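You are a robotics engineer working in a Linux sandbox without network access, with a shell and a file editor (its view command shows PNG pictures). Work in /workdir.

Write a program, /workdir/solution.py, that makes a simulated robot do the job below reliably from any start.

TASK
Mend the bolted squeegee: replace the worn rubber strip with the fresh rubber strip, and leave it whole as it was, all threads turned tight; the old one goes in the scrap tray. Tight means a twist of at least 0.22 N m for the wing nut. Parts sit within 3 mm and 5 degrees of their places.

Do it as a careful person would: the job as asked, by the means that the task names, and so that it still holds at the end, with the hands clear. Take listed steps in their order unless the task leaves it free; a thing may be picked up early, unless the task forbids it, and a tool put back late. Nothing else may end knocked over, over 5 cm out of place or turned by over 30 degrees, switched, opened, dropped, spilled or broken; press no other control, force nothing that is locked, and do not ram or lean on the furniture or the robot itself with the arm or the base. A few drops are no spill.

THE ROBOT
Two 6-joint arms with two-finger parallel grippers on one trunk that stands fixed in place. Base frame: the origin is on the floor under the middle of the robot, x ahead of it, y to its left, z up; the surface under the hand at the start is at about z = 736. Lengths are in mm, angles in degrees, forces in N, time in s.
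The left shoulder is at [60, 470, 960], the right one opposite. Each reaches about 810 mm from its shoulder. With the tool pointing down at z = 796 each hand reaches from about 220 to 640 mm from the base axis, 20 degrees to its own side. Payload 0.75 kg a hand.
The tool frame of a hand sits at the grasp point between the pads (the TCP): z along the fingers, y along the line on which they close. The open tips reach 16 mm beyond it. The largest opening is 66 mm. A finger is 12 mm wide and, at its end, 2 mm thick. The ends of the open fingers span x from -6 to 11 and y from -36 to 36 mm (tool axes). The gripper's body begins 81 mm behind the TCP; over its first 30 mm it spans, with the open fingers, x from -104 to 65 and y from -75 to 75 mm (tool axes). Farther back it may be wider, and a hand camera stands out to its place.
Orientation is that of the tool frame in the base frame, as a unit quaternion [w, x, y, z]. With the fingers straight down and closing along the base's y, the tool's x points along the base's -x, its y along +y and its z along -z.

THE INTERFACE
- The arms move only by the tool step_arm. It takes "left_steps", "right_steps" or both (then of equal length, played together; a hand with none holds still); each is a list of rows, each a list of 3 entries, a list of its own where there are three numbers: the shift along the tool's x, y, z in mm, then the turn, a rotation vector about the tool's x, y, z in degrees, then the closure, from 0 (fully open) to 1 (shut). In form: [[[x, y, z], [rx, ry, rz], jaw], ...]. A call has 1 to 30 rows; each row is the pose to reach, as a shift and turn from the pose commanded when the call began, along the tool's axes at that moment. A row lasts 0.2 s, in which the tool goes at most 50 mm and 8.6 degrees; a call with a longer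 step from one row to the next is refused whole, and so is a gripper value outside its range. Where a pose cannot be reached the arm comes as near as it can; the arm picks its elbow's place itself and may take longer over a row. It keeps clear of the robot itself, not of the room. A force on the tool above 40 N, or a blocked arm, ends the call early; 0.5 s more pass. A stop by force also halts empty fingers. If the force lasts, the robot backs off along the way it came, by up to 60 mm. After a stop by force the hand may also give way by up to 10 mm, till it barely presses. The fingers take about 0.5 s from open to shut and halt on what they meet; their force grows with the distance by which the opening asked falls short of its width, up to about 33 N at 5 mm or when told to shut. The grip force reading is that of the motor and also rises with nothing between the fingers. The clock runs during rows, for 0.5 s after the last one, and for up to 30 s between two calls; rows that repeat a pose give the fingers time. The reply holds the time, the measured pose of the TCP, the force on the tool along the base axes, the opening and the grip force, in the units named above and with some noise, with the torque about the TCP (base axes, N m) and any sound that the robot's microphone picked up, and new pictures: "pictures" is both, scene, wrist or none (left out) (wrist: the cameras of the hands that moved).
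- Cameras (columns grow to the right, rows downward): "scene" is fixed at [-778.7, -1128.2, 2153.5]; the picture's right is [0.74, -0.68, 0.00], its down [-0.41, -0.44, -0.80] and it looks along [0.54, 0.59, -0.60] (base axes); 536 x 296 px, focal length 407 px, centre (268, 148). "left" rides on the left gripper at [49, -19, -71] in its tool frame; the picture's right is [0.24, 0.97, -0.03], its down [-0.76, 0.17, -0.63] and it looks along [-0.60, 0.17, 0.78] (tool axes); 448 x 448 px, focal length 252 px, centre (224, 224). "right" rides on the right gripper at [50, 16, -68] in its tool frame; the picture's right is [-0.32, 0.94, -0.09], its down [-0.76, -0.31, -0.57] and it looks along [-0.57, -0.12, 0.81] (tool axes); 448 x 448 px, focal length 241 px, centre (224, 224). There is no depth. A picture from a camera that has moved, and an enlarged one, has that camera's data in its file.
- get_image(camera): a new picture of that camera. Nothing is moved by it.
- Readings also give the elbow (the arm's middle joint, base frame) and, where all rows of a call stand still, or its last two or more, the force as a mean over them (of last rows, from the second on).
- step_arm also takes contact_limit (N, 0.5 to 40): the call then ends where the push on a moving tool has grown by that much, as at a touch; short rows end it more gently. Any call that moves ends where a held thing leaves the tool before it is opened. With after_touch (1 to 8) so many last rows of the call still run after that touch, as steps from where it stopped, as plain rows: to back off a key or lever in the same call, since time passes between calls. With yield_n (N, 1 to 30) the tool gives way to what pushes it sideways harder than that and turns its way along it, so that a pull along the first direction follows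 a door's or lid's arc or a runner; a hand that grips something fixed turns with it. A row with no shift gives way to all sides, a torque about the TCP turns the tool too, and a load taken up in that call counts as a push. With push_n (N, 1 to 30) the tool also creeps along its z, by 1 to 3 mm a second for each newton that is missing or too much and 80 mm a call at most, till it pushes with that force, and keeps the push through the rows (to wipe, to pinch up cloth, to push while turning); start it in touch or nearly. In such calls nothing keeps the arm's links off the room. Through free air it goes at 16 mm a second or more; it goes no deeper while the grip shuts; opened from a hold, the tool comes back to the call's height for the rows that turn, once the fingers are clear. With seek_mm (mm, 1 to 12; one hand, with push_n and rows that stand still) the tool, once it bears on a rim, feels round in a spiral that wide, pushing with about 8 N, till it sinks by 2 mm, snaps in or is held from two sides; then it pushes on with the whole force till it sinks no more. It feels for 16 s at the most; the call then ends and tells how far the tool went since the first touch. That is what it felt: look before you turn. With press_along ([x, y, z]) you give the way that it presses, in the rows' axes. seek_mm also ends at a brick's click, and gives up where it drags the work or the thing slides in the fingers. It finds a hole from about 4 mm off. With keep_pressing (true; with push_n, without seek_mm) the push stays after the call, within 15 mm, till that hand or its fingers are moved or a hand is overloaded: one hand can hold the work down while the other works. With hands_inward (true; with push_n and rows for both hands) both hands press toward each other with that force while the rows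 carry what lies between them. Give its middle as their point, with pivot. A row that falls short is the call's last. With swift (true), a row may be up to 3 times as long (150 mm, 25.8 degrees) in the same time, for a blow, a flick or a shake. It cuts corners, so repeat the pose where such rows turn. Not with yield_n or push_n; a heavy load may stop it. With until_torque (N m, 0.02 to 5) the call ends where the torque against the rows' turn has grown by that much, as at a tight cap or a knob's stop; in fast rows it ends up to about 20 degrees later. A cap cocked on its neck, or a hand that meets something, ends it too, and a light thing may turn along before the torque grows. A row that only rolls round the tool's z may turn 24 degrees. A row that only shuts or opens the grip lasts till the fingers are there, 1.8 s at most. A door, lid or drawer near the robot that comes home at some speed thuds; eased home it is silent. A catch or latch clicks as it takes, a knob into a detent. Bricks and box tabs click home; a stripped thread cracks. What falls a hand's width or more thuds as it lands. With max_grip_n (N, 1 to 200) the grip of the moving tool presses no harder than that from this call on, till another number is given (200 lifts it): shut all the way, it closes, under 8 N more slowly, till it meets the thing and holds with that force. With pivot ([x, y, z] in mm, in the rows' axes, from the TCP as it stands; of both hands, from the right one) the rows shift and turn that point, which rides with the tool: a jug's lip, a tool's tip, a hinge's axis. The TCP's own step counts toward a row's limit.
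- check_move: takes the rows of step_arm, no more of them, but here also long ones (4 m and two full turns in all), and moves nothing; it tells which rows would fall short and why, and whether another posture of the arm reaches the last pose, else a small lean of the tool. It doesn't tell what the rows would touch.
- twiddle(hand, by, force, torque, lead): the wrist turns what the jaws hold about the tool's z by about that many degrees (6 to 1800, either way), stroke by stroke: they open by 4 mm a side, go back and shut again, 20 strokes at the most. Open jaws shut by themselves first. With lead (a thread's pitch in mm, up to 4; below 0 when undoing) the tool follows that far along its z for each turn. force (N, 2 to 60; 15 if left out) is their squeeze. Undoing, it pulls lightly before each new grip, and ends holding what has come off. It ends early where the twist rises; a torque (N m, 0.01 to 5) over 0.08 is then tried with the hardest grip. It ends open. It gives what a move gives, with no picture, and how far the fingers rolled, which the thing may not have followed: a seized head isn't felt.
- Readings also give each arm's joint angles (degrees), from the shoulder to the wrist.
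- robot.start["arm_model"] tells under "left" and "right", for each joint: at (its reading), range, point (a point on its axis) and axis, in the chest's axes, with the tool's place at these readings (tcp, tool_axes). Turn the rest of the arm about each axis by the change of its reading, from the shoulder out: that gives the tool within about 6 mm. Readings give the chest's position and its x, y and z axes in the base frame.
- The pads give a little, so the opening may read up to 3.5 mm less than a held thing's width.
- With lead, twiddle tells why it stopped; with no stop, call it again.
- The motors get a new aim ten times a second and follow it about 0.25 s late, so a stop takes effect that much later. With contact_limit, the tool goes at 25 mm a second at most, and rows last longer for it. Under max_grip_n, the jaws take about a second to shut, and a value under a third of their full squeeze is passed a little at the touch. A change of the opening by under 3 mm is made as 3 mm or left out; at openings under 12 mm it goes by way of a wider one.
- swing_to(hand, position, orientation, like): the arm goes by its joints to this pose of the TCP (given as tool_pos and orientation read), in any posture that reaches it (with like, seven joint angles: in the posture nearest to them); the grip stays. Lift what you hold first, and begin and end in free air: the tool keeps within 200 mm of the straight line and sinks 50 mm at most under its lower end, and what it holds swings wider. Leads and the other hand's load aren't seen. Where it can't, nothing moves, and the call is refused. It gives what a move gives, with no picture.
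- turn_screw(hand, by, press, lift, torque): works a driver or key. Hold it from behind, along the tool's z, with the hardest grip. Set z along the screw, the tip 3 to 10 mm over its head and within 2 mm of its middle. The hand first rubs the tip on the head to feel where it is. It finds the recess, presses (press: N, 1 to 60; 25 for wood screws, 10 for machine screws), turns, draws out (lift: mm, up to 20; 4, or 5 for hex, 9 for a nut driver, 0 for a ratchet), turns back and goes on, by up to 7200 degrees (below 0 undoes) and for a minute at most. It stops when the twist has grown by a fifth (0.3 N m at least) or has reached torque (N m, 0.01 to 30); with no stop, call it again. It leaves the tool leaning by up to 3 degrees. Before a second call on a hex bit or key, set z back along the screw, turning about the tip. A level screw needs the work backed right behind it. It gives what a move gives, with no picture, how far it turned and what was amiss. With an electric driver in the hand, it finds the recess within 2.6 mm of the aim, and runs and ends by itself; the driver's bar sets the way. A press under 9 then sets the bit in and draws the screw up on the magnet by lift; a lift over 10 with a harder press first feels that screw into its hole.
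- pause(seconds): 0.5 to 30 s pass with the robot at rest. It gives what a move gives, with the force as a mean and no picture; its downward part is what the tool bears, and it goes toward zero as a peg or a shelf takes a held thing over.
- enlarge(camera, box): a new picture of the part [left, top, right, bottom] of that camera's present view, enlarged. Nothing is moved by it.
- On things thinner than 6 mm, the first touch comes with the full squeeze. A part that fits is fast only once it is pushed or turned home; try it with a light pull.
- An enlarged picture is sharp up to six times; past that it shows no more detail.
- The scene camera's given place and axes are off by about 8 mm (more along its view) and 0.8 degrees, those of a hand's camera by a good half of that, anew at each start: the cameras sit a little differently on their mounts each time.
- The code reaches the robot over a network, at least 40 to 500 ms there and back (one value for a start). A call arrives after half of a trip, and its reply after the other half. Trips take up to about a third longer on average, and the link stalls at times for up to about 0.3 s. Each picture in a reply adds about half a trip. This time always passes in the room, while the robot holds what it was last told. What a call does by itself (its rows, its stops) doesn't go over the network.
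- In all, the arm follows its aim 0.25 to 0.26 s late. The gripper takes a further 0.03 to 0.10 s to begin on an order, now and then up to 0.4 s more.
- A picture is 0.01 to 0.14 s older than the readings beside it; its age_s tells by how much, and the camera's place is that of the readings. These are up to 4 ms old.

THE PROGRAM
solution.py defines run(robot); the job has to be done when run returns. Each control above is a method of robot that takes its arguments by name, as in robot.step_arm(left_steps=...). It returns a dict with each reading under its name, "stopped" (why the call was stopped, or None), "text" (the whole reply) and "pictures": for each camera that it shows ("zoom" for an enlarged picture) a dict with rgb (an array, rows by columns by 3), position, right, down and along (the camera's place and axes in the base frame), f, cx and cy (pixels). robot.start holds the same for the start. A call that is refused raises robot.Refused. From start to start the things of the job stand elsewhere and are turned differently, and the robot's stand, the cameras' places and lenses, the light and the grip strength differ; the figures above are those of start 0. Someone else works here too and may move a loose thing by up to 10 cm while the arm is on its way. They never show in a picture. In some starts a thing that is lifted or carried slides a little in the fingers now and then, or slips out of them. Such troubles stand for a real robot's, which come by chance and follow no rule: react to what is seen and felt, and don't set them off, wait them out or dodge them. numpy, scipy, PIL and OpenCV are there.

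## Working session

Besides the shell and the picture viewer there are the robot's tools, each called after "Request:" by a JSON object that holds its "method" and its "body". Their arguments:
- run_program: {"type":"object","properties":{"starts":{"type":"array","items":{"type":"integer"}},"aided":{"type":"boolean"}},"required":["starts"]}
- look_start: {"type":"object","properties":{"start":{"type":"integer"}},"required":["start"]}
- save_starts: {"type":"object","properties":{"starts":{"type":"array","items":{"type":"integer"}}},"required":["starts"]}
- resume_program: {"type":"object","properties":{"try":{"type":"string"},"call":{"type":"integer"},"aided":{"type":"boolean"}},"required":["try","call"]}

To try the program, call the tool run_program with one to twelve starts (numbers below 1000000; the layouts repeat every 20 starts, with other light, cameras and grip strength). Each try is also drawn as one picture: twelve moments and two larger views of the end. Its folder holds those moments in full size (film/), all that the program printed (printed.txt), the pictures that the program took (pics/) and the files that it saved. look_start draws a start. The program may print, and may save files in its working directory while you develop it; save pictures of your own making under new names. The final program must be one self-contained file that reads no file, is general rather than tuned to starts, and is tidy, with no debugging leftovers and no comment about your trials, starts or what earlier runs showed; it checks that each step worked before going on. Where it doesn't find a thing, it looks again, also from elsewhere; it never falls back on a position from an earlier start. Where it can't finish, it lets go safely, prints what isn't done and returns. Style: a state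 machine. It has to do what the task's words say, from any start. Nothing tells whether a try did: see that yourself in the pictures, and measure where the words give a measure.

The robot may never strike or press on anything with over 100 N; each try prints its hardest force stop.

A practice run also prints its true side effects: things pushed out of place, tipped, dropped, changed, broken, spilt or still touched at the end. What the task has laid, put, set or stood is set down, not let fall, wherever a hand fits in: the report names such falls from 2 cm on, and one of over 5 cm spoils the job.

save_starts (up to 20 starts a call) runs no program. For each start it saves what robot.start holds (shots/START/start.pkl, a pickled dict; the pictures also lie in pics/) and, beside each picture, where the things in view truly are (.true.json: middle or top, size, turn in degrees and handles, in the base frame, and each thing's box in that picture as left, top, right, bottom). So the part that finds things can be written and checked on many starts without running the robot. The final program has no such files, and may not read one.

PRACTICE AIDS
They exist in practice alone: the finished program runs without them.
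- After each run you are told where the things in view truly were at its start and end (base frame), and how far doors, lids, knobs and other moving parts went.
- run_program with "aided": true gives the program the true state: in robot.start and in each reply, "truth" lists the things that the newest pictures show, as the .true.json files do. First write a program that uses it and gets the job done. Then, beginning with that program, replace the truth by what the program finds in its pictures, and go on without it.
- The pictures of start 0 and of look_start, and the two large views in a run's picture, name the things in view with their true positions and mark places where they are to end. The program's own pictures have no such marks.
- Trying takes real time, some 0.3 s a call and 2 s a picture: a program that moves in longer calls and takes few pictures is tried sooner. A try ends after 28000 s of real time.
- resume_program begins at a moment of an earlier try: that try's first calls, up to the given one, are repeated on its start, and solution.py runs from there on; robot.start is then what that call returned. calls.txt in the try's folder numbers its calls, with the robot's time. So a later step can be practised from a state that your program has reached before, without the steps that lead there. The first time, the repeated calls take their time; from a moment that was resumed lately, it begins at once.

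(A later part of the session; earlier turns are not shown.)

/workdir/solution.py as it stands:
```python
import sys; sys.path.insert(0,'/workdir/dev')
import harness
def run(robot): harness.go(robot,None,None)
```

```bash
cd /workdir && cat mk.sh && wc -l src/* && cat src/1_shapes.py src/2_vision.py
```

```text
#!/bin/bash
# mk.sh [dev|final|resume RUN_DIR CALL [EXP]]
cd /workdir; cat src/[1-9]_*.py > dev/main.py; python3 -m py_compile dev/main.py || exit 1
if [ "$1" = final ]; then cp dev/main.py solution.py; exit; fi
R=None; [ "$1" = resume ] && R="'/workdir/runs/$2/st/$3.pkl'"
X=None; [ -n "$4" ] && X="'$4'"
printf "import sys; sys.path.insert(0,'/workdir/dev')\nimport harness\ndef run(robot): harness.go(robot,$R,$X)\n" > solution.py
  208 src/1_shapes.py
  171 src/2_vision.py
  209 src/3_arm.py
  197 src/4_scene.py
  559 src/5_job.py
 1344 total
"""Mend the bolted squeegee: swap the worn rubber strip for the fresh one.

The left hand undoes the wing nuts, lays them and the clamp bar on the parts
board, and passes the worn strip to the right hand, which lays it in the scrap
tray. The left hand then fits the fresh strip, the bar and the nuts.

Things are found by fitting their outlines to the hand cameras' pictures.
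Lengths are in mm, angles in degrees; poses are 4 x 4 matrices.
"""
from contextlib import suppress
from itertools import product

import cv2
import numpy as np
from numpy.linalg import inv, norm
from scipy.ndimage import gaussian_filter1d
from scipy.optimize import least_squares
from scipy.spatial import ConvexHull
from scipy.spatial.transform import Rotation


class Setback(Exception):
    """A step did not work out as its check demands."""


# ---------------------------------------------------------------- geometry

def rot(vector):
    return Rotation.from_rotvec(vector, degrees=True).as_matrix()


def rotvec(pose):
    return Rotation.from_matrix(pose[:3, :3]).as_rotvec(degrees=True)


def frame(place=(0, 0, 0), turn=(0, 0, 0)):
    pose = np.eye(4)
    pose[:3, :3], pose[:3, 3] = rot(turn), place
    return pose


def up(height):
    return frame((0, 0, height))


def spin(angle):
    return frame(turn=(0, 0, angle))


def apply(pose, points):
    return np.asarray(points, float) @ pose[:3, :3].T + pose[:3, 3]


def unit(vectors):
    return vectors / np.maximum(norm(vectors, axis=-1, keepdims=True), 1e-12)


def wrap(angle, period=360):
    return (angle + period / 2) % period - period / 2


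def heading(pose):
    return np.degrees(np.arctan2(pose[1, 0], pose[0, 0]))


def tilt(pose):
    return np.degrees(np.arccos(np.clip(pose[2, 2], -1, 1)))


def level(pose):
    return frame(pose[:3, 3], (0, 0, heading(pose)))


def error(pose, goal):
    """Shift and turn from pose to goal, along the base axes."""
    return np.r_[goal[:3, 3] - pose[:3, 3], rotvec(goal @ inv(pose))]


def over(pose, place, yaw=0, pitch=0):
    """Pose of a tool that points down at a place in the given frame."""
    return pose @ frame(place, (0, 0, yaw)) @ frame(turn=(0, 180 + pitch, 0))


# ------------------------------------------------------------------ shapes

TABLE, BOARD, REST, WOOD, WORN, FRESH, STEEL, BRASS, RED, FINGER, HOLE, BLIND, STUD = range(13)
COLOURS = [(215, 195, 160), (140, 120, 95), (200, 160, 110), (160, 108, 62), (235, 140, 45), (60, 160, 100),
           (195, 195, 198), (185, 140, 45), (170, 40, 35), (35, 35, 35), (30, 30, 30), (0, 0, 0), (130, 130, 130)]


class Solid:
    """A convex body of one stuff. The outline of a traced one is sought in pictures."""

    def __init__(self, points, stuff, traced=True):
        self.points, self.stuff, self.traced = np.asarray(points, float), stuff, traced
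        self.middle = self.points.mean(0)
        self.radius = norm(self.points - self.middle, axis=1).max()
        hull = ConvexHull(self.points)
        planes = hull.equations
        self.planes = planes[np.unique(planes.round(4) + 0., axis=0, return_index=True)[1]]
        bent = (planes[:, None, :3] * planes[hull.neighbors, :3]).sum(2) < .99999
        face, corner = np.nonzero(bent & (hull.neighbors > np.arange(len(planes))[:, None]))
        self.ends = self.points[hull.simplices[face[:, None], (corner[:, None] + [1, 2]) % 3]]
        self.sides = planes[np.c_[face, hull.neighbors[face, corner]]]

    def outline(self, eye, spacing):
        """Points along the outline as seen from the eye, and its outward normals there."""
        facing = self.sides @ np.r_[eye, 1] > 0
        ends = self.ends[facing[:, 0] != facing[:, 1]]
        if not len(ends):
            return np.zeros((0, 3)), np.zeros((0, 3))
        span = norm(unit(ends[:, 0] - eye) - unit(ends[:, 1] - eye), axis=1) / spacing
        total = np.r_[0, np.cumsum(span)]
        at = np.linspace(0, total[-1], max(int(total[-1]), 14), endpoint=False) + .01
        edge = np.clip(np.searchsorted(total, at) - 1, 0, len(span) - 1)
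        along = ends[edge, 1] - ends[edge, 0]
        points = ends[edge, 0] + along * ((at - total[edge]) / span[edge])[:, None]
        normals = unit(np.cross(points - eye, along))
        return points, normals * np.sign(((points - self.middle) * normals).sum(1))[:, None]

    def hit(self, eye, rays):
        """Distance along each ray to the solid; infinite where it misses."""
        to = self.middle - eye
        close = to @ to - (rays @ to) ** 2 < self.radius ** 2
        depth = np.full(len(rays), np.inf)
        if close.any():
            rate = rays[close] @ self.planes[:, :3].T + 1e-12
            at = -(self.planes @ np.r_[eye, 1]) / rate
            enter, leave = np.where(rate < 0, at, -np.inf).max(1), np.where(rate > 0, at, np.inf).min(1)
            depth[close] = np.where((enter < leave) & (enter > 0), enter, np.inf)
        return depth


def block(xs, ys, zs, stuff, rounding=0., traced=True):
    ball = unit(np.array([p for p in product(range(3), repeat=3) if max(p) == 2], float)) if rounding else np.ones((1, 3))
    corners = zip(product(xs, ys, zs), product((-1, 1), repeat=3))
    return Solid(np.vstack([corner + rounding * (ball - 1) * signs for corner, signs in corners]), stuff, traced)


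def lathe(y, rings, stuff, traced=True):
    angles = np.linspace(0, 2 * np.pi, 24, endpoint=False)
    return Solid([(r * np.cos(a), y + r * np.sin(a), z) for r, z in rings for a in angles], stuff, traced)


def disc(y, z, radius, stuff):
    return lathe(y, [(radius, z - .03), (radius, z + .03)], stuff)


def moved(solids, pose=np.eye(4), scale=1.):
    return [Solid(apply(pose, solid.points * scale), solid.stuff, solid.traced) for solid in solids]


# Sizes before scaling. Each part's origin is the middle of its (middle) hole on its underside;
# the squeegee's is on the table under the middle stud, with x toward its grip.
STUDS = (70, 0, -70)
STRIP_SEAT, BAR_SEAT, NUT_SEAT, STUD_TOP = 12, 21, 29, 40
BOARD_TOP, REST_TOP, TRAY_FLOOR, TRAY_TOP = 10.5, 19.5, 4, 29
BENDS = 33, 20                             # how far from its middle a short and a long strip bend
FLAT, RESTING, HANGING = 0., 3.5, 8.       # how far the ends droop
WING_SPAN, HUB_WIDTH, PITCH = 34.1, 14.2, 1.


def handle_shape():
    return [block((-16, 76), (-100, 100), (0, 12), WOOD, 2), block((44.5, 76), (-100, 100), (4, 30), WOOD, 5.5)] + \
        [lathe(y, [(3, 12), (3, STUD_TOP - 1), (2, STUD_TOP)], STUD) for y in STUDS]


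def strip_shape(stuff, bend, droops):
    solids = [block((-36, 12), (-bend - 1, bend + 1), (0, 9), stuff), disc(0, 9, 3.7, HOLE)]
    for side, droop in zip((-1, 1), droops):
        hinge = frame((0, bend * side, 4.5))
        end = [block((-36, 12), ((bend - 1) * side, 100 * side), (0, 9), stuff), disc(70 * side, 9, 3.7, HOLE)]
        solids += moved(end, hinge @ frame(turn=(-droop * side, 0, 0)) @ inv(hinge))
    return solids


def bar_shape():
    """The bar's sides mirror the room, so only its top is traced."""
    return [block((-12, 12), (-100, 100), (7.95, 8), STEEL)] + [disc(y, 8, 3.7, HOLE) for y in STUDS]


def nut_shape():
    wing = ((5.2, 11.6), (11.4, 20.5), (WING_SPAN / 2, 19.5), (16.5, 10.9), (7, 1.2))
    return [lathe(0, [(HUB_WIDTH / 2, 0), (HUB_WIDTH / 2, 12)], BRASS), disc(0, 12, 3.36, HOLE), disc(0, 0, 3.36, HOLE)] + \
        [Solid([(x, side * y, z) for y, z in wing for x in (-1.95, 1.95)], BRASS) for side in (-1, 1)]


def nut_room():
    """The room that a nut may take up, whichever way its wings stand."""
    return [lathe(0, [(8, -1), (18, 10), (18, 23)], BLIND, False)]


def board_shape():
    rests = [block(xs, (y - 4.3, y + 4.3), (BOARD_TOP, REST_TOP), REST) for xs in ((-50, -11), (88, 141)) for y in (-35.5, 35.5)]
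    return [block((-155, 155), (-120, 120), (0, BOARD_TOP), BOARD)] + rests


def tray_shape(height):
    return [block((-48, 48), (-120.5, 120.5), (0, height), RED, 1.9)]


def finger_shape(gap, stuff=BLIND):
    blade = ((16, (-.35, 9.6), (-.5, 1.1)), (-30, (-16.85, 18.5), (4.1, 21.8)))
    root = ((-28, (-18, 23), (2, 26)), (-65, (-32, 27), (3, 40)))
    return [Solid([(x, side * (gap / 2 + y), z) for z, xs, ys in cuts for x in xs for y in ys], kind, kind != BLIND)
            for side in (-1, 1) for cuts, kind in ((blade, stuff), (root, BLIND))]


# ------------------------------------------------------------------ vision

def tint(rgb):
    """Colour on log scales, so that differences do not depend on the light."""
    r, g, b = np.moveaxis(np.log(np.asarray(rgb, np.float32) + 12), -1, 0)
    return np.stack([r - g, (r + g) / 2 - b, (r + g + b) / 6], -1)


TINTS = tint(COLOURS)


def camera_pose(picture):
    axes = np.array([picture["right"], picture["down"], picture["along"]]).T
    return frame(picture["position"], rotvec(axes))


def cast(bodies, rays):
    """Depth and stuff that rays from the origin meet among bodies, given as (solids, pose)."""
    depth, stuff = np.full(len(rays), 1e6), np.full(len(rays), TABLE)
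    for solids, pose in bodies:
        eye, local = inv(pose)[:3, 3], rays @ pose[:3, :3]
        for solid in solids:
            at = solid.hit(eye, local)
            nearer = at < depth
            depth[nearer], stuff[nearer] = at[nearer], solid.stuff
    return depth, stuff


class View:
    """A picture, the pose of its camera, and the fingers that stand in it."""

    def __init__(self, picture, eye, fingers=()):
        self.rgb = picture["rgb"].astype(np.float32)
        self.tint = tint(self.rgb)
        self.focal, self.centre = picture["f"], np.array([picture["cx"], picture["cy"]]) - .5
        self.size = np.array(self.rgb.shape[1::-1])
        self.eye, self.fingers = eye, list(fingers)

    def pixel(self, points):
        return points[..., :2] / np.maximum(points[..., 2:], 1e-3) * self.focal + self.centre

    def ray(self, pixels):
        return unit(np.c_[(pixels - self.centre) / self.focal, np.ones(len(pixels))])

    def shows(self, pixels):
        return (pixels > 3).all(-1) & (pixels < self.size - 4).all(-1)

    def edges(self, solids, pose, others, margin):
        """The visible outline: its points, pixels and normals, and the stuff inside and outside."""
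        bodies = [(shape, inv(self.eye) @ place) for shape, place in [(solids, pose), *others, *self.fingers]]
        seen = bodies[0][1]
        outlines = [(*solid.outline(inv(seen)[:3, 3], 4 / self.focal), solid.stuff) for solid in solids if solid.traced]
        rows = np.vstack([np.c_[points, normals, np.full(len(points), stuff)] for points, normals, stuff in outlines])
        rows = rows[self.shows(self.pixel(apply(seen, rows[:, :3])))]
        points, own = apply(seen, rows[:, :3]), rows[:, 6].astype(int)
        pixels, normals = self.pixel(points), unit((rows[:, 3:6] @ seen[:3, :3].T)[:, :2])
        probes = np.vstack([pixels + step * normals for step in (-.3, 1, margin, -margin)])
        depth, stuff = (found.reshape(4, -1) for found in cast(bodies, self.ray(probes)))
        ok = (stuff[0] == own) & (depth[0] > norm(points, axis=1) - 4) & (stuff[1] != own) & (stuff != BLIND).all(0)
        return rows[ok, :3], pixels[ok], normals[ok], own[ok], stuff[1, ok]

    @staticmethod
    def slopes(image, pixels, normals, steps, blur):
        """How the image changes along each normal."""
        line = pixels[:, None] + normals[:, None] * steps[:, None]
        aside = normals[:, None, ::-1] * [1.3, -1.3]
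        cuts = [cv2.remap(image, (line + side * aside).astype(np.float32), None, cv2.INTER_LINEAR,
                          borderMode=cv2.BORDER_REPLICATE) for side in (-1, 0, 1)]
        return gaussian_filter1d(np.mean(cuts, axis=0), blur, axis=1, order=1)

    def match(self, pixels, normals, inner, outer, reach):
        """Where the expected change of colour lies along each normal, and how clear it is."""
        blur = max(.8, reach / 5)
        steps = np.arange(-reach - int(2 * blur) - 2, reach + int(2 * blur) + 3)
        change = TINTS[outer] - TINTS[inner]
        change[inner == HOLE], change[outer == HOLE] = (0, 0, .3), (0, 0, -.3)
        slope = self.slopes(self.tint, pixels, normals, steps, blur) * 2.5 * np.hypot(blur, .8)
        agreed = np.maximum((slope * unit(change)[:, None]).sum(2), 0)
        score = agreed ** 2 / (norm(slope, axis=2) + 1e-6) / norm(change, axis=1)[:, None]
        # Steel mirrors the room and the wood ends in its own shadow, so any change will do there.
        either = (inner == STUD) | (inner == STEEL) & (outer == FRESH) | (inner == WOOD) & (outer <= BOARD)
        score[either] = norm(slope[either], axis=2) / .8
        best = np.argmax(np.sqrt(score) * np.exp(-.5 * (steps / reach) ** 2) * (abs(steps) <= reach), axis=1)
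        each = np.arange(len(pixels))
        weight = np.clip(score[each, best] / .3, 0, 1) * (abs(steps[best]) < reach)
        if reach <= 4:
            score = norm(self.slopes(self.rgb, pixels, normals, steps, .8), axis=2)
            best = np.argmax(score * (abs(steps - steps[best, None]) <= 1), axis=1)
        best = best.clip(1, len(steps) - 2)
        before, peak, after = (score[each, best + k] for k in (-1, 0, 1))
        fine = np.clip((before - after) / np.minimum(2 * (before - 2 * peak + after), -1e-9), -.7, .7)
        return pixels + normals * (steps[best] + fine)[:, None], weight

    def search(self, solids, pose, others, span, cell):
        """Likely poses of a shape that lies as in the given pose, but shifted up to span and turned."""
        def grid(half):
            steps = np.arange(-int(half / cell), int(half / cell) + 1) * cell
            return np.stack([*np.meshgrid(steps, steps), np.zeros((len(steps),) * 2)], -1)

        points = np.vstack([apply(pose, solid.points) for solid in solids])
        middle = (points.min(0) + points.max(0)) / 2
        plane = grid(norm((points - middle)[:, :2], axis=1).max() + 4 * cell)
        rays = unit(plane.reshape(-1, 3) - (0, 0, 3000))
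        stuff = cast([(solids, frame(-middle - (0, 0, 3000)) @ pose)], rays)[1].reshape(plane.shape[:2])
        mask = cv2.dilate(np.float32(stuff != TABLE), np.ones((7, 7))) * (stuff != BLIND)
        pattern = (TINTS[stuff] - TINTS[stuff][mask > 0].mean(0)) * mask[..., None]

        plane = grid(span + plane.max()) + middle
        seen = apply(inv(self.eye), plane)
        pixels = self.pixel(seen)
        known = cast([(shape, inv(self.eye) @ place) for shape, place in self.fingers + others], unit(seen.reshape(-1, 3)))[1]
        shown = self.shows(pixels) & (known <= REST).reshape(plane.shape[:2])
        allowed = self.shows(pixels) & (norm(plane - middle, axis=2) < span)
        if shown.sum() < mask.sum() / 2:
            return []
        top = cv2.remap(cv2.GaussianBlur(self.tint, (0, 0), 1), pixels.astype(np.float32), None, cv2.INTER_LINEAR)
        top = (top - np.median(top[shown], axis=0)) * shown[..., None]
        layers = np.dstack([top, (top ** 2).sum(2)])

        found = []
        for angle in range(0, 360, 10):
            turn = cv2.getRotationMatrix2D(((len(mask) - 1) / 2,) * 2, -angle, 1)
            kernel, window = (cv2.warpAffine(image, turn, mask.shape) for image in (pattern, mask))
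            common = sum(cv2.filter2D(top[..., k], -1, kernel[..., k]) for k in range(3))
            sums = cv2.filter2D(layers, -1, window)
            score = 2 * common / (sums[..., 3] - (sums[..., :3] ** 2).sum(2) / window.sum() + (kernel ** 2).sum())
            for peak in np.argwhere((score == cv2.dilate(score, np.ones((9, 9)))) & (score > .25) & allowed):
                found.append((score[tuple(peak)], plane[tuple(peak)], angle))
        kept = []
        for _, place, angle in sorted(found, key=lambda peak: -peak[0]):
            if len(kept) < 6 and all(norm(place - p) > 6 * cell or abs(wrap(angle - a)) > 25 for p, a in kept):
                kept.append((place, angle))
        return [frame(place, (0, 0, angle)) @ frame(-middle) @ pose for place, angle in kept]


def fit(views, solids, guess, spread, others=(), reaches=(16, 10, 6, 4, 3)):
    """Pose at which a shape's outline lies on the pictures' edges, and the share of it that does.

    spread tells how far the guess may be off, along and about the shape's own axes.
    """
    pose, prior, share = guess, np.diag(np.array(spread, float) ** -2), 0.
    for reach in reaches:
        found = []
        for view in views:
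            points, pixels, normals, inner, outer = view.edges(solids, pose, others, min(reach, 6))
            if len(points) >= 10:
                found.append((view, points, normals, *view.match(pixels, normals, inner, outer, reach)))
        if not found:
            return guess, 0.
        for tolerance in np.geomspace(reach * .6, max(.6, reach / 6), 5):
            drift = inv(guess) @ pose
            curve, pull, good = prior.copy(), -prior @ np.r_[drift[:3, 3], rotvec(drift)], []
            for view, points, normals, pixels, weight in found:
                seen = inv(view.eye) @ pose
                local = apply(seen, points)
                miss = ((pixels - view.pixel(local)) * normals).sum(1)
                rate = np.c_[normals, -(normals * local[:, :2]).sum(1) / local[:, 2]] * view.focal / local[:, 2:] @ seen[:3, :3]
                rate = np.c_[rate, np.radians(np.cross(points, rate))]
                trust = weight / (1 + (miss / tolerance) ** 2) ** 2 / tolerance / 4
                curve += rate.T @ (rate * trust[:, None])
                pull += rate.T @ (trust * miss)
                good.append((weight > .3) & (abs(miss) < 1.2))
            step = np.linalg.solve(curve, pull)
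            pose, share = pose @ frame(step[:3], step[3:]), np.concatenate(good + [np.zeros(6)]).mean()
    return pose, share


def best_fit(views, solids, guesses, *settings):
    return max((fit(views, solids, guess, *settings) for guess in guesses), key=lambda found: found[1], default=(None, 0.))
```

```bash
cd /workdir && cat src/3_arm.py src/4_scene.py
```

```text
# -------------------------------------------------------------------- arms

JOINTS = [0, 1, 3, 4, 5, 6]                             # the moving joints among the seven readings
STIFFNESS = np.array([4.6, 4.6, 4., 2.4, 2.4, .22])     # N m for each degree that a joint trails
OPEN, TIPS = 66., 16.                                   # widest opening; fingertips beyond the TCP
PAD = np.array([4.5, 0, 13])                            # where a pad bears on a flat part
REACH = 575.                                            # farthest that a wrist works from its shoulder
FRONT = 252.                                            # least x at which an upright tool clears the trunk


class Arm:
    """One arm with its camera. It aims beyond each goal by what friction holds back."""

    def __init__(self, robot, side):
        self.robot, self.side = robot, side
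        model, chest = robot.start["arm_model"][side], np.array(robot.start["chest position"])
        self.home, self.limits = np.array(model["at"])[JOINTS], np.array(model["range"])[JOINTS]
        self.points, self.axes = np.array(model["point"])[JOINTS] + chest, unit(np.array(model["axis"])[JOINTS])
        self.tool_at_home = frame(model["tcp"] + chest, rotvec(np.transpose(model["tool_axes"])))
        self.camera = inv(self.tool_at_home) @ camera_pose(robot.start["pictures"][side])
        self.wrist_place = apply(inv(self.tool_at_home), self.points[4])
        self.offsets = np.zeros(6)
        self.opening = OPEN
        self.note(robot.start)
        self.rest()

    def forward(self, angles):
        """The tool's pose at these joint angles, and how it changes with each."""
        pose, axes, points = np.eye(4), [], []
        for axis, point, turn in zip(self.axes, self.points, rot(self.axes * (angles - self.home)[:, None])):
            axes.append(pose[:3, :3] @ axis)
            points.append(apply(pose, point))
            pose = pose @ np.vstack([np.c_[turn, point - turn @ point], [0, 0, 0, 1]])
        pose = pose @ self.tool_at_home
        return pose, np.hstack([np.radians(np.cross(axes, pose[:3, 3] - points)), axes]).T

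    def solve(self, goal, angles):
        """Joint readings, near the given ones, at which the tool truly stands at the goal."""
        for _ in range(60):
            pose, rates = self.forward(angles + self.offsets)
            miss = error(pose, goal)
            if abs(miss).max() < 1e-3:
                return angles
            step = np.linalg.solve(rates.T @ rates + 1e-3 * np.eye(6), rates.T @ miss)
            angles = angles + step * min(1, 15 / abs(step).max())
        raise Setback(f"the {self.side} hand cannot reach its goal")

    def path(self, goal, step):
        """Joint angles along the straight way to the goal; the wrist rolls the way its range allows."""
        shift = goal[:3, 3] - self.pose[:3, 3]
        normal = np.cross(self.pose[:3, 2], goal[:3, 2])
        lean = unit(normal) * np.degrees(np.arctan2(norm(normal), self.pose[:3, 2] @ goal[:3, 2]))
        shares = np.linspace(0, 1, int(max(norm(shift) / step, norm(lean) / 6)) + 2)[1:]
        path = [self.angles]
        for share in shares:
            pose = frame(turn=lean * share) @ self.pose
            pose[:3, 3] = self.pose[:3, 3] + shift * share
            path.append(self.solve(pose, path[-1]))
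        path = np.array(path)
        roll = heading(inv(pose) @ goal) * np.sign(self.axes[5] @ self.tool_at_home[:3, 2])
        path[1:, 5] += shares * (wrap(path[-1, 5] + roll) - path[-1, 5])
        finer = np.linspace(0, 1, max(len(path), int(abs(path[-1, 5] - path[0, 5]) / 24)))
        return np.transpose([np.interp(finer, np.r_[0, shares], joint) for joint in path.T])

    def wrist(self, goal):
        """The last joint's angle at the goal. That of the left arm falls as the tool rolls about its z."""
        return self.path(goal, 100)[-1, 5]

    def handier(self, pose, wrist=0.):
        """The pose or its half turn, whichever brings the last joint nearer to the given angle."""
        return min((pose, pose @ spin(180)), key=lambda goal: abs(self.wrist(goal) - wrist))

    def shortfall(self, place):
        """The level shift that brings a place within reach of the upright tool."""
        out = (place - self.points[0]) * (1, 1, 0)
        return unit(out) * min(0, REACH - norm(out)) + (max(0, FRONT - place[0]), 0, 0)

    def in_reach(self, pose):
        """The pose, shifted level as far as the arm needs to reach it."""
        out = apply(pose, self.wrist_place) - self.points[1]
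        distance = np.clip(norm(out[:2]), 230, np.sqrt(REACH ** 2 - out[2] ** 2))
        return frame((*(unit(out[:2]) * distance - out[:2]), 0)) @ pose

    def note(self, reply):
        def read(name):
            return np.array(reply[f"{self.side}_{name}"], float)

        tool = frame(read("tool_pos"), Rotation.from_quat(np.roll(read("orientation"), -1)).as_rotvec(degrees=True))
        angles = read("joint angles")[JOINTS]
        pose, rates = self.forward(angles)
        self.angles = angles + np.linalg.solve(rates.T @ rates + .3 * np.eye(6), rates.T @ error(pose, tool))
        self.gap, self.torque = float(read("finger_gap")), -float(read("wrist_torque") @ tool[:3, 2])
        self.correct(self.offsets)

    def correct(self, offsets):
        """Takes the joints to stand this far from their readings."""
        self.offsets = offsets
        self.pose, self.rates = self.forward(self.angles + offsets)

    def lead(self, angles, way):
        """How far the command has to run ahead of joints that move up (1) or down (-1), or rest (0)."""
        stretch = norm(self.forward(angles)[0][:2, 3] - self.points[0, :2]) / 1000 - .24
        rising = np.array([.12, .2 - 1.8 * stretch, .15, .12, .2, .2])
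        falling = np.array([-.12, -1.3 - 5.5 * stretch, -.75, -.12, -.2, -.2])
        return (rising + falling) / 2 + way * (rising - falling) / 2

    def rest(self):
        """Commands the arm to where it stands, so that the commanded pose is known again."""
        angles = np.clip(self.angles + self.lead(self.angles, 0), *(self.limits + (1, -1)).T)
        pose = self.forward(angles)[0]
        try:
            self.note(self.robot.swing_to(
                hand=self.side, position=pose[:3, 3].tolist(), like=np.insert(angles, 2, 0).tolist(),
                orientation=np.roll(Rotation.from_matrix(pose[:3, :3]).as_quat(), 1).tolist()))
            self.command = pose
        except self.robot.Refused:
            self.command = self.forward(self.angles)[0]

    def play(self, rows, **options):
        """One call, of rows given as (pose relative to the commanded one, opening)."""
        steps = [[pose[:3, 3].round(4).tolist(), rotvec(pose).round(4).tolist(), 1 - opening / OPEN] for pose, opening in rows]
        reply = self.robot.step_arm(**{f"{self.side}_steps": steps}, **options)
        self.note(reply)
        self.command, self.opening = self.command @ rows[-1][0], rows[-1][1]
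        trouble = reply["stopped"] or next((f"{key}: {reply[key]}" for key in reply if "out of reach" in key), None)
        if trouble:
            self.rest()
            raise Setback(trouble)

    def aim(self, commands):
        """Commands these joint angles one after the other."""
        poses = [self.command]
        for angles in commands:
            last = poses[-1]
            change = inv(last) @ self.forward(angles)[0]
            count = int(max(norm(change[:3, 3]) / 48, norm(rotvec(change)) / 8.3)) + 1
            poses += [last @ frame(change[:3, 3] * k / count, rotvec(change) * k / count) for k in range(1, count + 1)]
        for first in range(1, len(poses), 20):
            self.play([(inv(self.command) @ pose, self.opening) for pose in poses[first:first + 20]])

    def move(self, goal, step=25., wiggle=0.):
        """Goes straight to the goal. A wiggle of the wrist, in degrees, keeps a part from binding on the studs."""
        path = self.path(goal, step)
        ways = np.clip(np.diff(path, axis=0) * (len(path) - 1) / .15, -1, 1)
        commands = [angles + self.lead(angles, way) for angles, way in zip(path[1:], ways)]
        self.aim([angles + (0, 0, 0, 0, 0, wiggle * (-1) ** k) for k, angles in enumerate(commands)] + commands[-1:])

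    def rise(self, height, step=10., wiggle=0.):
        self.move(up(height) @ self.pose, step, wiggle)

    def settle(self, goal, across=.4, height=1., lean=1., yaw=.5):
        """Nudges the fewest joints that will do until the tool is this near the goal."""
        allowed = np.array([across, across, height, lean, lean, yaw])
        boost = np.zeros(6)
        for _ in range(10):
            miss, rates = error(self.pose, goal) / allowed, self.rates / allowed[:, None]
            if max(norm(miss[:2]), *abs(miss[2:])) < 1:
                return
            steps = [np.linalg.lstsq(rates * used, miss, rcond=None)[0] * used for used in product((0, 1), repeat=6)][1:]
            step = min(steps, key=lambda s: norm(miss - rates @ s) ** 2 + norm(.09 * rates[:, s != 0]) ** 2)
            way, wanted = np.sign(step), self.angles + step
            command = wanted + self.lead(self.angles, way) + boost
            self.aim([command + way * .3, command - way * [.12, .25, .25, .15, .2, .2]])
            boost += .5 * abs(way) * np.clip(wanted - self.angles, -.4, .4)

    def grip(self, opening, force=200):
        self.play([(np.eye(4), min(opening, OPEN))] * 3, max_grip_n=force)

    def roll(self, angle, step=23.5):
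        parts = int(abs(angle) / 179.99) + 1
        for _ in range(parts):
            angles = np.linspace(0, angle / parts, int(abs(angle) / parts / step) + 2)[1:]
            self.play([(spin(a), self.opening) for a in angles])

    def press(self, force):
        """Bears straight down with about this force."""
        give = np.degrees(self.rates[2]) * -force / 1000 / STIFFNESS * [0, 1, 1, 0, 0, 0]
        self.aim([self.angles + self.lead(self.angles, np.sign(give)) + give] * 2)

    def commanded(self):
        return self.solve(self.command, self.angles - self.offsets) + self.offsets

    def twist(self):
        """The twist about the tool's z, as told by its reading and by how far the wrist trails its command."""
        return (self.torque + (self.angles - self.commanded())[5] * STIFFNESS[5]) / 2

    def look(self):
        picture = self.robot.get_image(camera=self.side)["pictures"][self.side]
        return View(picture, self.pose @ self.camera, [(finger_shape(self.gap), self.pose)])

    def zoom(self, view, point, half):
        centre = np.clip(view.pixel(apply(inv(view.eye), point)), half, view.size - half).astype(int)
        reply = self.robot.enlarge(camera=self.side, box=np.r_[centre - half, centre + half].tolist())
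        return View(reply["pictures"]["zoom"], view.eye, view.fingers)

    def find_camera(self):
        """Measures where the camera sits on the hand, from the open fingers' outline."""
        view, shape, spread = self.look(), finger_shape(OPEN, FINGER), (3, 3, 3, .3, .3, .3)
        view.fingers = []
        guesses = [self.pose @ frame((x, y, 0)) for x in (-6, 0, 6) for y in (-5, 5)]
        pose = best_fit([view], shape, guesses, spread, (), (25, 14, 8, 4, 3))[0]
        pose[:3, :3] = self.pose[:3, :3]
        views = [view] + [self.zoom(view, apply(pose, (2, y, 4)), 56) for y in (-36, 36)]
        pose, share = fit(views, shape, pose, spread, (), (12, 6, 4, 3))
        if share > .5:
            self.camera = inv(pose) @ view.eye
        return share > .5


# ------------------------------------------------------------------- scene

TABLE_HEIGHT = 736.                      # until it has been measured

# How far a guess may be off (along and about the thing's axes), and how far edges are sought (pixels).
SEARCHED = (15, 15, 12, 2, 2, 6), (14, 9, 6, 4, 3)
FALLEN = (6, 6, 6, 10, 10, 10), (12, 9, 6, 4, 3, 3)
ROUGH = (15, 15, 12, 2, 2, 6), (30, 20, 12, 7, 4, 3)
NEAR = (3, 3, 2, .5, .5, 3), (16, 10, 6, 4, 3)
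SPUN = (1.5, 1.5, 1.5, .5, .5, 12), (9, 6, 4, 3)
HELD = (2, 2, 2, 3, 3, 3), (10, 6, 4, 3)


class Thing:
    """Something that lies loose, or rides on a carrier: another thing or a hand.

    sure is the share of its outline that has to show. bulk stands for it while other things are looked at.
    """

    def __init__(self, name, shape, sure, bulk=None):
        self.name, self.shape, self.sure, self.bulk = name, shape, sure, bulk
        self.carrier = self.local = None
        self.lost = False

    @property
    def pose(self):
        return self.local if self.carrier is None else self.carrier.pose @ self.local

    @property
    def known(self):
        return self.local is not None and getattr(self.carrier, "known", True)

    def put(self, pose):
        self.local = pose if self.carrier is None else inv(self.carrier.pose) @ pose

    def attach(self, carrier):
        pose = self.pose
        self.carrier = carrier
        self.put(pose)


class Part(Thing):
    """A part of the squeegee: its seat there, its spot on the board, and where the fingertips take it."""

    def __init__(self, name, shape, sure, seat, spot, hold, yaw, width, bulk=None):
        super().__init__(name, shape, sure, bulk)
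        self.seat, self.spot, self.hold = np.array([seat, spot, hold], float)
        self.yaw, self.width = yaw, width
        self.thread, self.tries = 0., 0
        self.tight = self.astray = False


class Scene:
    """Where the things are, as far as the cameras have shown it."""

    def __init__(self):
        def strip(name, stuff, droop, x):
            shape = strip_shape(stuff, self.bend_at, (droop, droop))
            return Part(name, shape, .55, (0, 0, STRIP_SEAT), (x, 0, REST_TOP), (-12, 0, 2), 90, 48)

        self.scale, self.table, self.bend_at = 1., TABLE_HEIGHT, BENDS[0]
        self.handle = Thing("squeegee", handle_shape(), .55)
        self.board = Thing("parts board", board_shape(), .4)
        self.tray = Thing("scrap tray", tray_shape(TRAY_TOP), .45, tray_shape(TRAY_FLOOR))
        self.worn, self.fresh = strip("worn strip", WORN, FLAT, 127), strip("fresh strip", FRESH, RESTING, -93)
        self.bar = Part("clamp bar", bar_shape(), .45, (0, 0, BAR_SEAT), (-30, 0, REST_TOP), (0, 0, 2.2), 90, 24)
        self.nuts = [Part("wing nut", nut_shape(), .45, (0, y, NUT_SEAT), (70, 1.15 * y, BOARD_TOP), (0, 0, 8.5), 0,
                          WING_SPAN, nut_room()) for y in STUDS]
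        self.parts = [self.worn, self.fresh, self.bar, *self.nuts]
        self.things = [self.handle, self.board, self.tray, *self.parts]
        for part in (self.worn, self.bar, *self.nuts):
            self.seat(part)

    def resize(self, factor):
        self.scale *= factor
        for thing in (self.handle, self.board, *self.parts):
            thing.shape = moved(thing.shape, scale=factor)
            thing.bulk = thing.bulk and moved(thing.bulk, scale=factor)
        for part in self.parts:
            part.seat, part.spot, part.hold, part.width = (size * factor for size in (part.seat, part.spot, part.hold, part.width))
            if part.carrier is self.handle:
                self.seat(part)

    def bend(self, part, droop):
        """Lets a strip's ends droop, but for one whose bend is between the fingers."""
        if part in (self.worn, self.fresh):
            taken_at = apply(inv(part.local), PAD)[1] / self.scale if isinstance(part.carrier, Arm) else 0
            droops = [droop * (taken_at * side < self.bend_at - 7) for side in (-1, 1)]
            part.shape = moved(strip_shape(part.shape[0].stuff, self.bend_at, droops), scale=self.scale)

    def find_bend(self, part, view):
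        """Sees where a strip bends as it hangs in the hand."""
        def share(bend_at):
            self.bend_at = bend_at
            self.bend(part, HANGING)
            return fit([view], part.shape, part.pose, HELD[0], self.others(part), HELD[1])[1]

        self.bend_at = max(BENDS, key=share)
        self.bend(part, HANGING)

    def seat(self, part):
        part.carrier, part.local = self.handle, frame(part.seat + (0, 0, part.thread))
        self.bend(part, FLAT)

    def whole(self, thing):
        """The thing's shape together with all that rides on it."""
        return thing.shape + [solid for part in self.parts if part.carrier is thing
                              for solid in moved(part.bulk or part.shape, part.local)]

    def others(self, thing):
        return [(other.bulk or other.shape, other.pose) for other in self.things
                if other.known and not other.lost and thing not in (other, other.carrier)]

    def locate(self, thing, view, guesses, doubt, margin=0.):
        """Updates the thing's pose if the view shows it near one of the guesses; gives how well it does, or 0."""
        pose, share = best_fit([view], self.whole(thing), guesses, doubt[0], self.others(thing), doubt[1])
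        if share < thing.sure + margin:
            return 0.
        thing.put(pose)
        return share

    def track(self, thing, view):
        """Finds the thing about where it was."""
        if isinstance(thing.carrier, Arm):
            return self.track_held(thing, view)
        if self.handle in (thing, thing.carrier):
            return self.track_handle(view, thing.pose) and (thing not in self.nuts or self.track_nut(thing, view))
        if thing in self.parts and thing.astray:
            return self.locate(thing, view, [thing.pose], FALLEN)
        if thing in self.nuts:
            return self.track_nut(thing, view)
        return self.locate(thing, view, [level(thing.pose)], NEAR if thing in self.parts else ROUGH)

    def track_handle(self, view, pivot):
        """The squeegee can turn about the part that is worked on."""
        turned = [level(pivot) @ spin(angle) @ inv(level(pivot)) @ level(self.handle.pose) for angle in (0, -6, 6, -13, 13, -20, 20)]
        return self.locate(self.handle, view, turned[:1], NEAR, .17) or self.locate(self.handle, view, turned, NEAR)

    def stands(self, view, pivot):
        """Whether the squeegee stands flat on the table, rather than tipped over its back edge."""
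        edge = frame((76 * self.scale, 0, 0))
        tipped = [level(self.handle.pose) @ edge @ frame(turn=(0, angle, 0)) @ inv(edge) for angle in (4, 8)]
        pose, share = best_fit([view], self.whole(self.handle), tipped, HELD[0], self.others(self.handle), HELD[1])
        return self.track_handle(view, pivot) > share * (tilt(pose) > 2.5)

    def track_held(self, part, view):
        """A part can slide along the pads and turn between them."""
        slides = [part.carrier.pose @ frame((x, 0, TIPS), (0, turn, 0)) @ up(-TIPS) @ part.local
                  for turn, x in product((0, -15, 15), (0, -6, 6, -12, 12))]
        return self.locate(part, view, slides[:5], HELD, .72 - part.sure) or self.locate(part, view, slides, FALLEN)

    def track_nut(self, nut, view):
        share = self.locate(nut, view, [level(nut.pose) @ spin(angle) for angle in range(-80, 81, 20)], SPUN)
        if share and nut.carrier is self.handle:
            aside = frame((*(nut.local[:2, 3] - nut.seat[:2]), 0))
            self.handle.local, nut.local = self.handle.local @ aside, inv(aside) @ nut.local
        return share

    def search(self, thing, view, place, span):
        """Finds the thing anywhere within span of a place."""
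        ground = frame((*place, self.table + (BOARD_TOP if thing in self.parts else 0)))
        postures = [ground]
        if thing in self.nuts:
            postures += [ground @ frame((0, 0, HUB_WIDTH / 2), (0, 90, 0)) @ spin(roll) for roll in (-18, 18)]
        guesses = [guess for pose in postures for guess in view.search(self.whole(thing), pose, self.others(thing), span, span / 70)]
        if thing is self.board:
            guesses.append(level(self.fresh.pose) @ frame(-self.fresh.spot))
        fallen = thing in self.parts and thing.astray
        if not self.locate(thing, view, guesses, FALLEN if fallen else SEARCHED, .15):
            return 0.
        middle = frame(thing.shape[0].middle)
        return self.locate(thing, view, [thing.pose, thing.pose @ middle @ spin(180) @ inv(middle)], HELD)


def calibrate(arm, sights):
    """Joint offsets and a size factor that make all sights of each standing thing agree, and what is left over.

    A sight is (thing, joint readings, the thing's pose in the camera).
    """
    things = list(dict.fromkeys(thing for thing, _, _ in sights))

    def pose_of(thing, unknowns):
        x, y, z, yaw = unknowns[7:].reshape(-1, 4)[things.index(thing)]
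        return level(thing.pose) @ frame((x, y, z), (0, 0, yaw))

    def misses(unknowns):
        found = []
        for thing, angles, seen in sights:
            seen = frame(seen[:3, 3] * (1 + unknowns[6] / 100), rotvec(seen))
            miss = error(arm.forward(angles + unknowns[:6])[0] @ arm.camera @ seen, pose_of(thing, unknowns))
            found.append(miss / (.5, .5, .5, .3, .3, .25))
        return np.r_[unknowns[:7] / (.3, .5, .7, 1, 1.2, 3, 8), np.ravel(found)]

    result = least_squares(misses, np.zeros(7 + 4 * len(things)), loss="soft_l1")
    return result.x[:6], 1 + result.x[6] / 100, {thing: pose_of(thing, result.x) for thing in things}, result.fun[7:].std()
```

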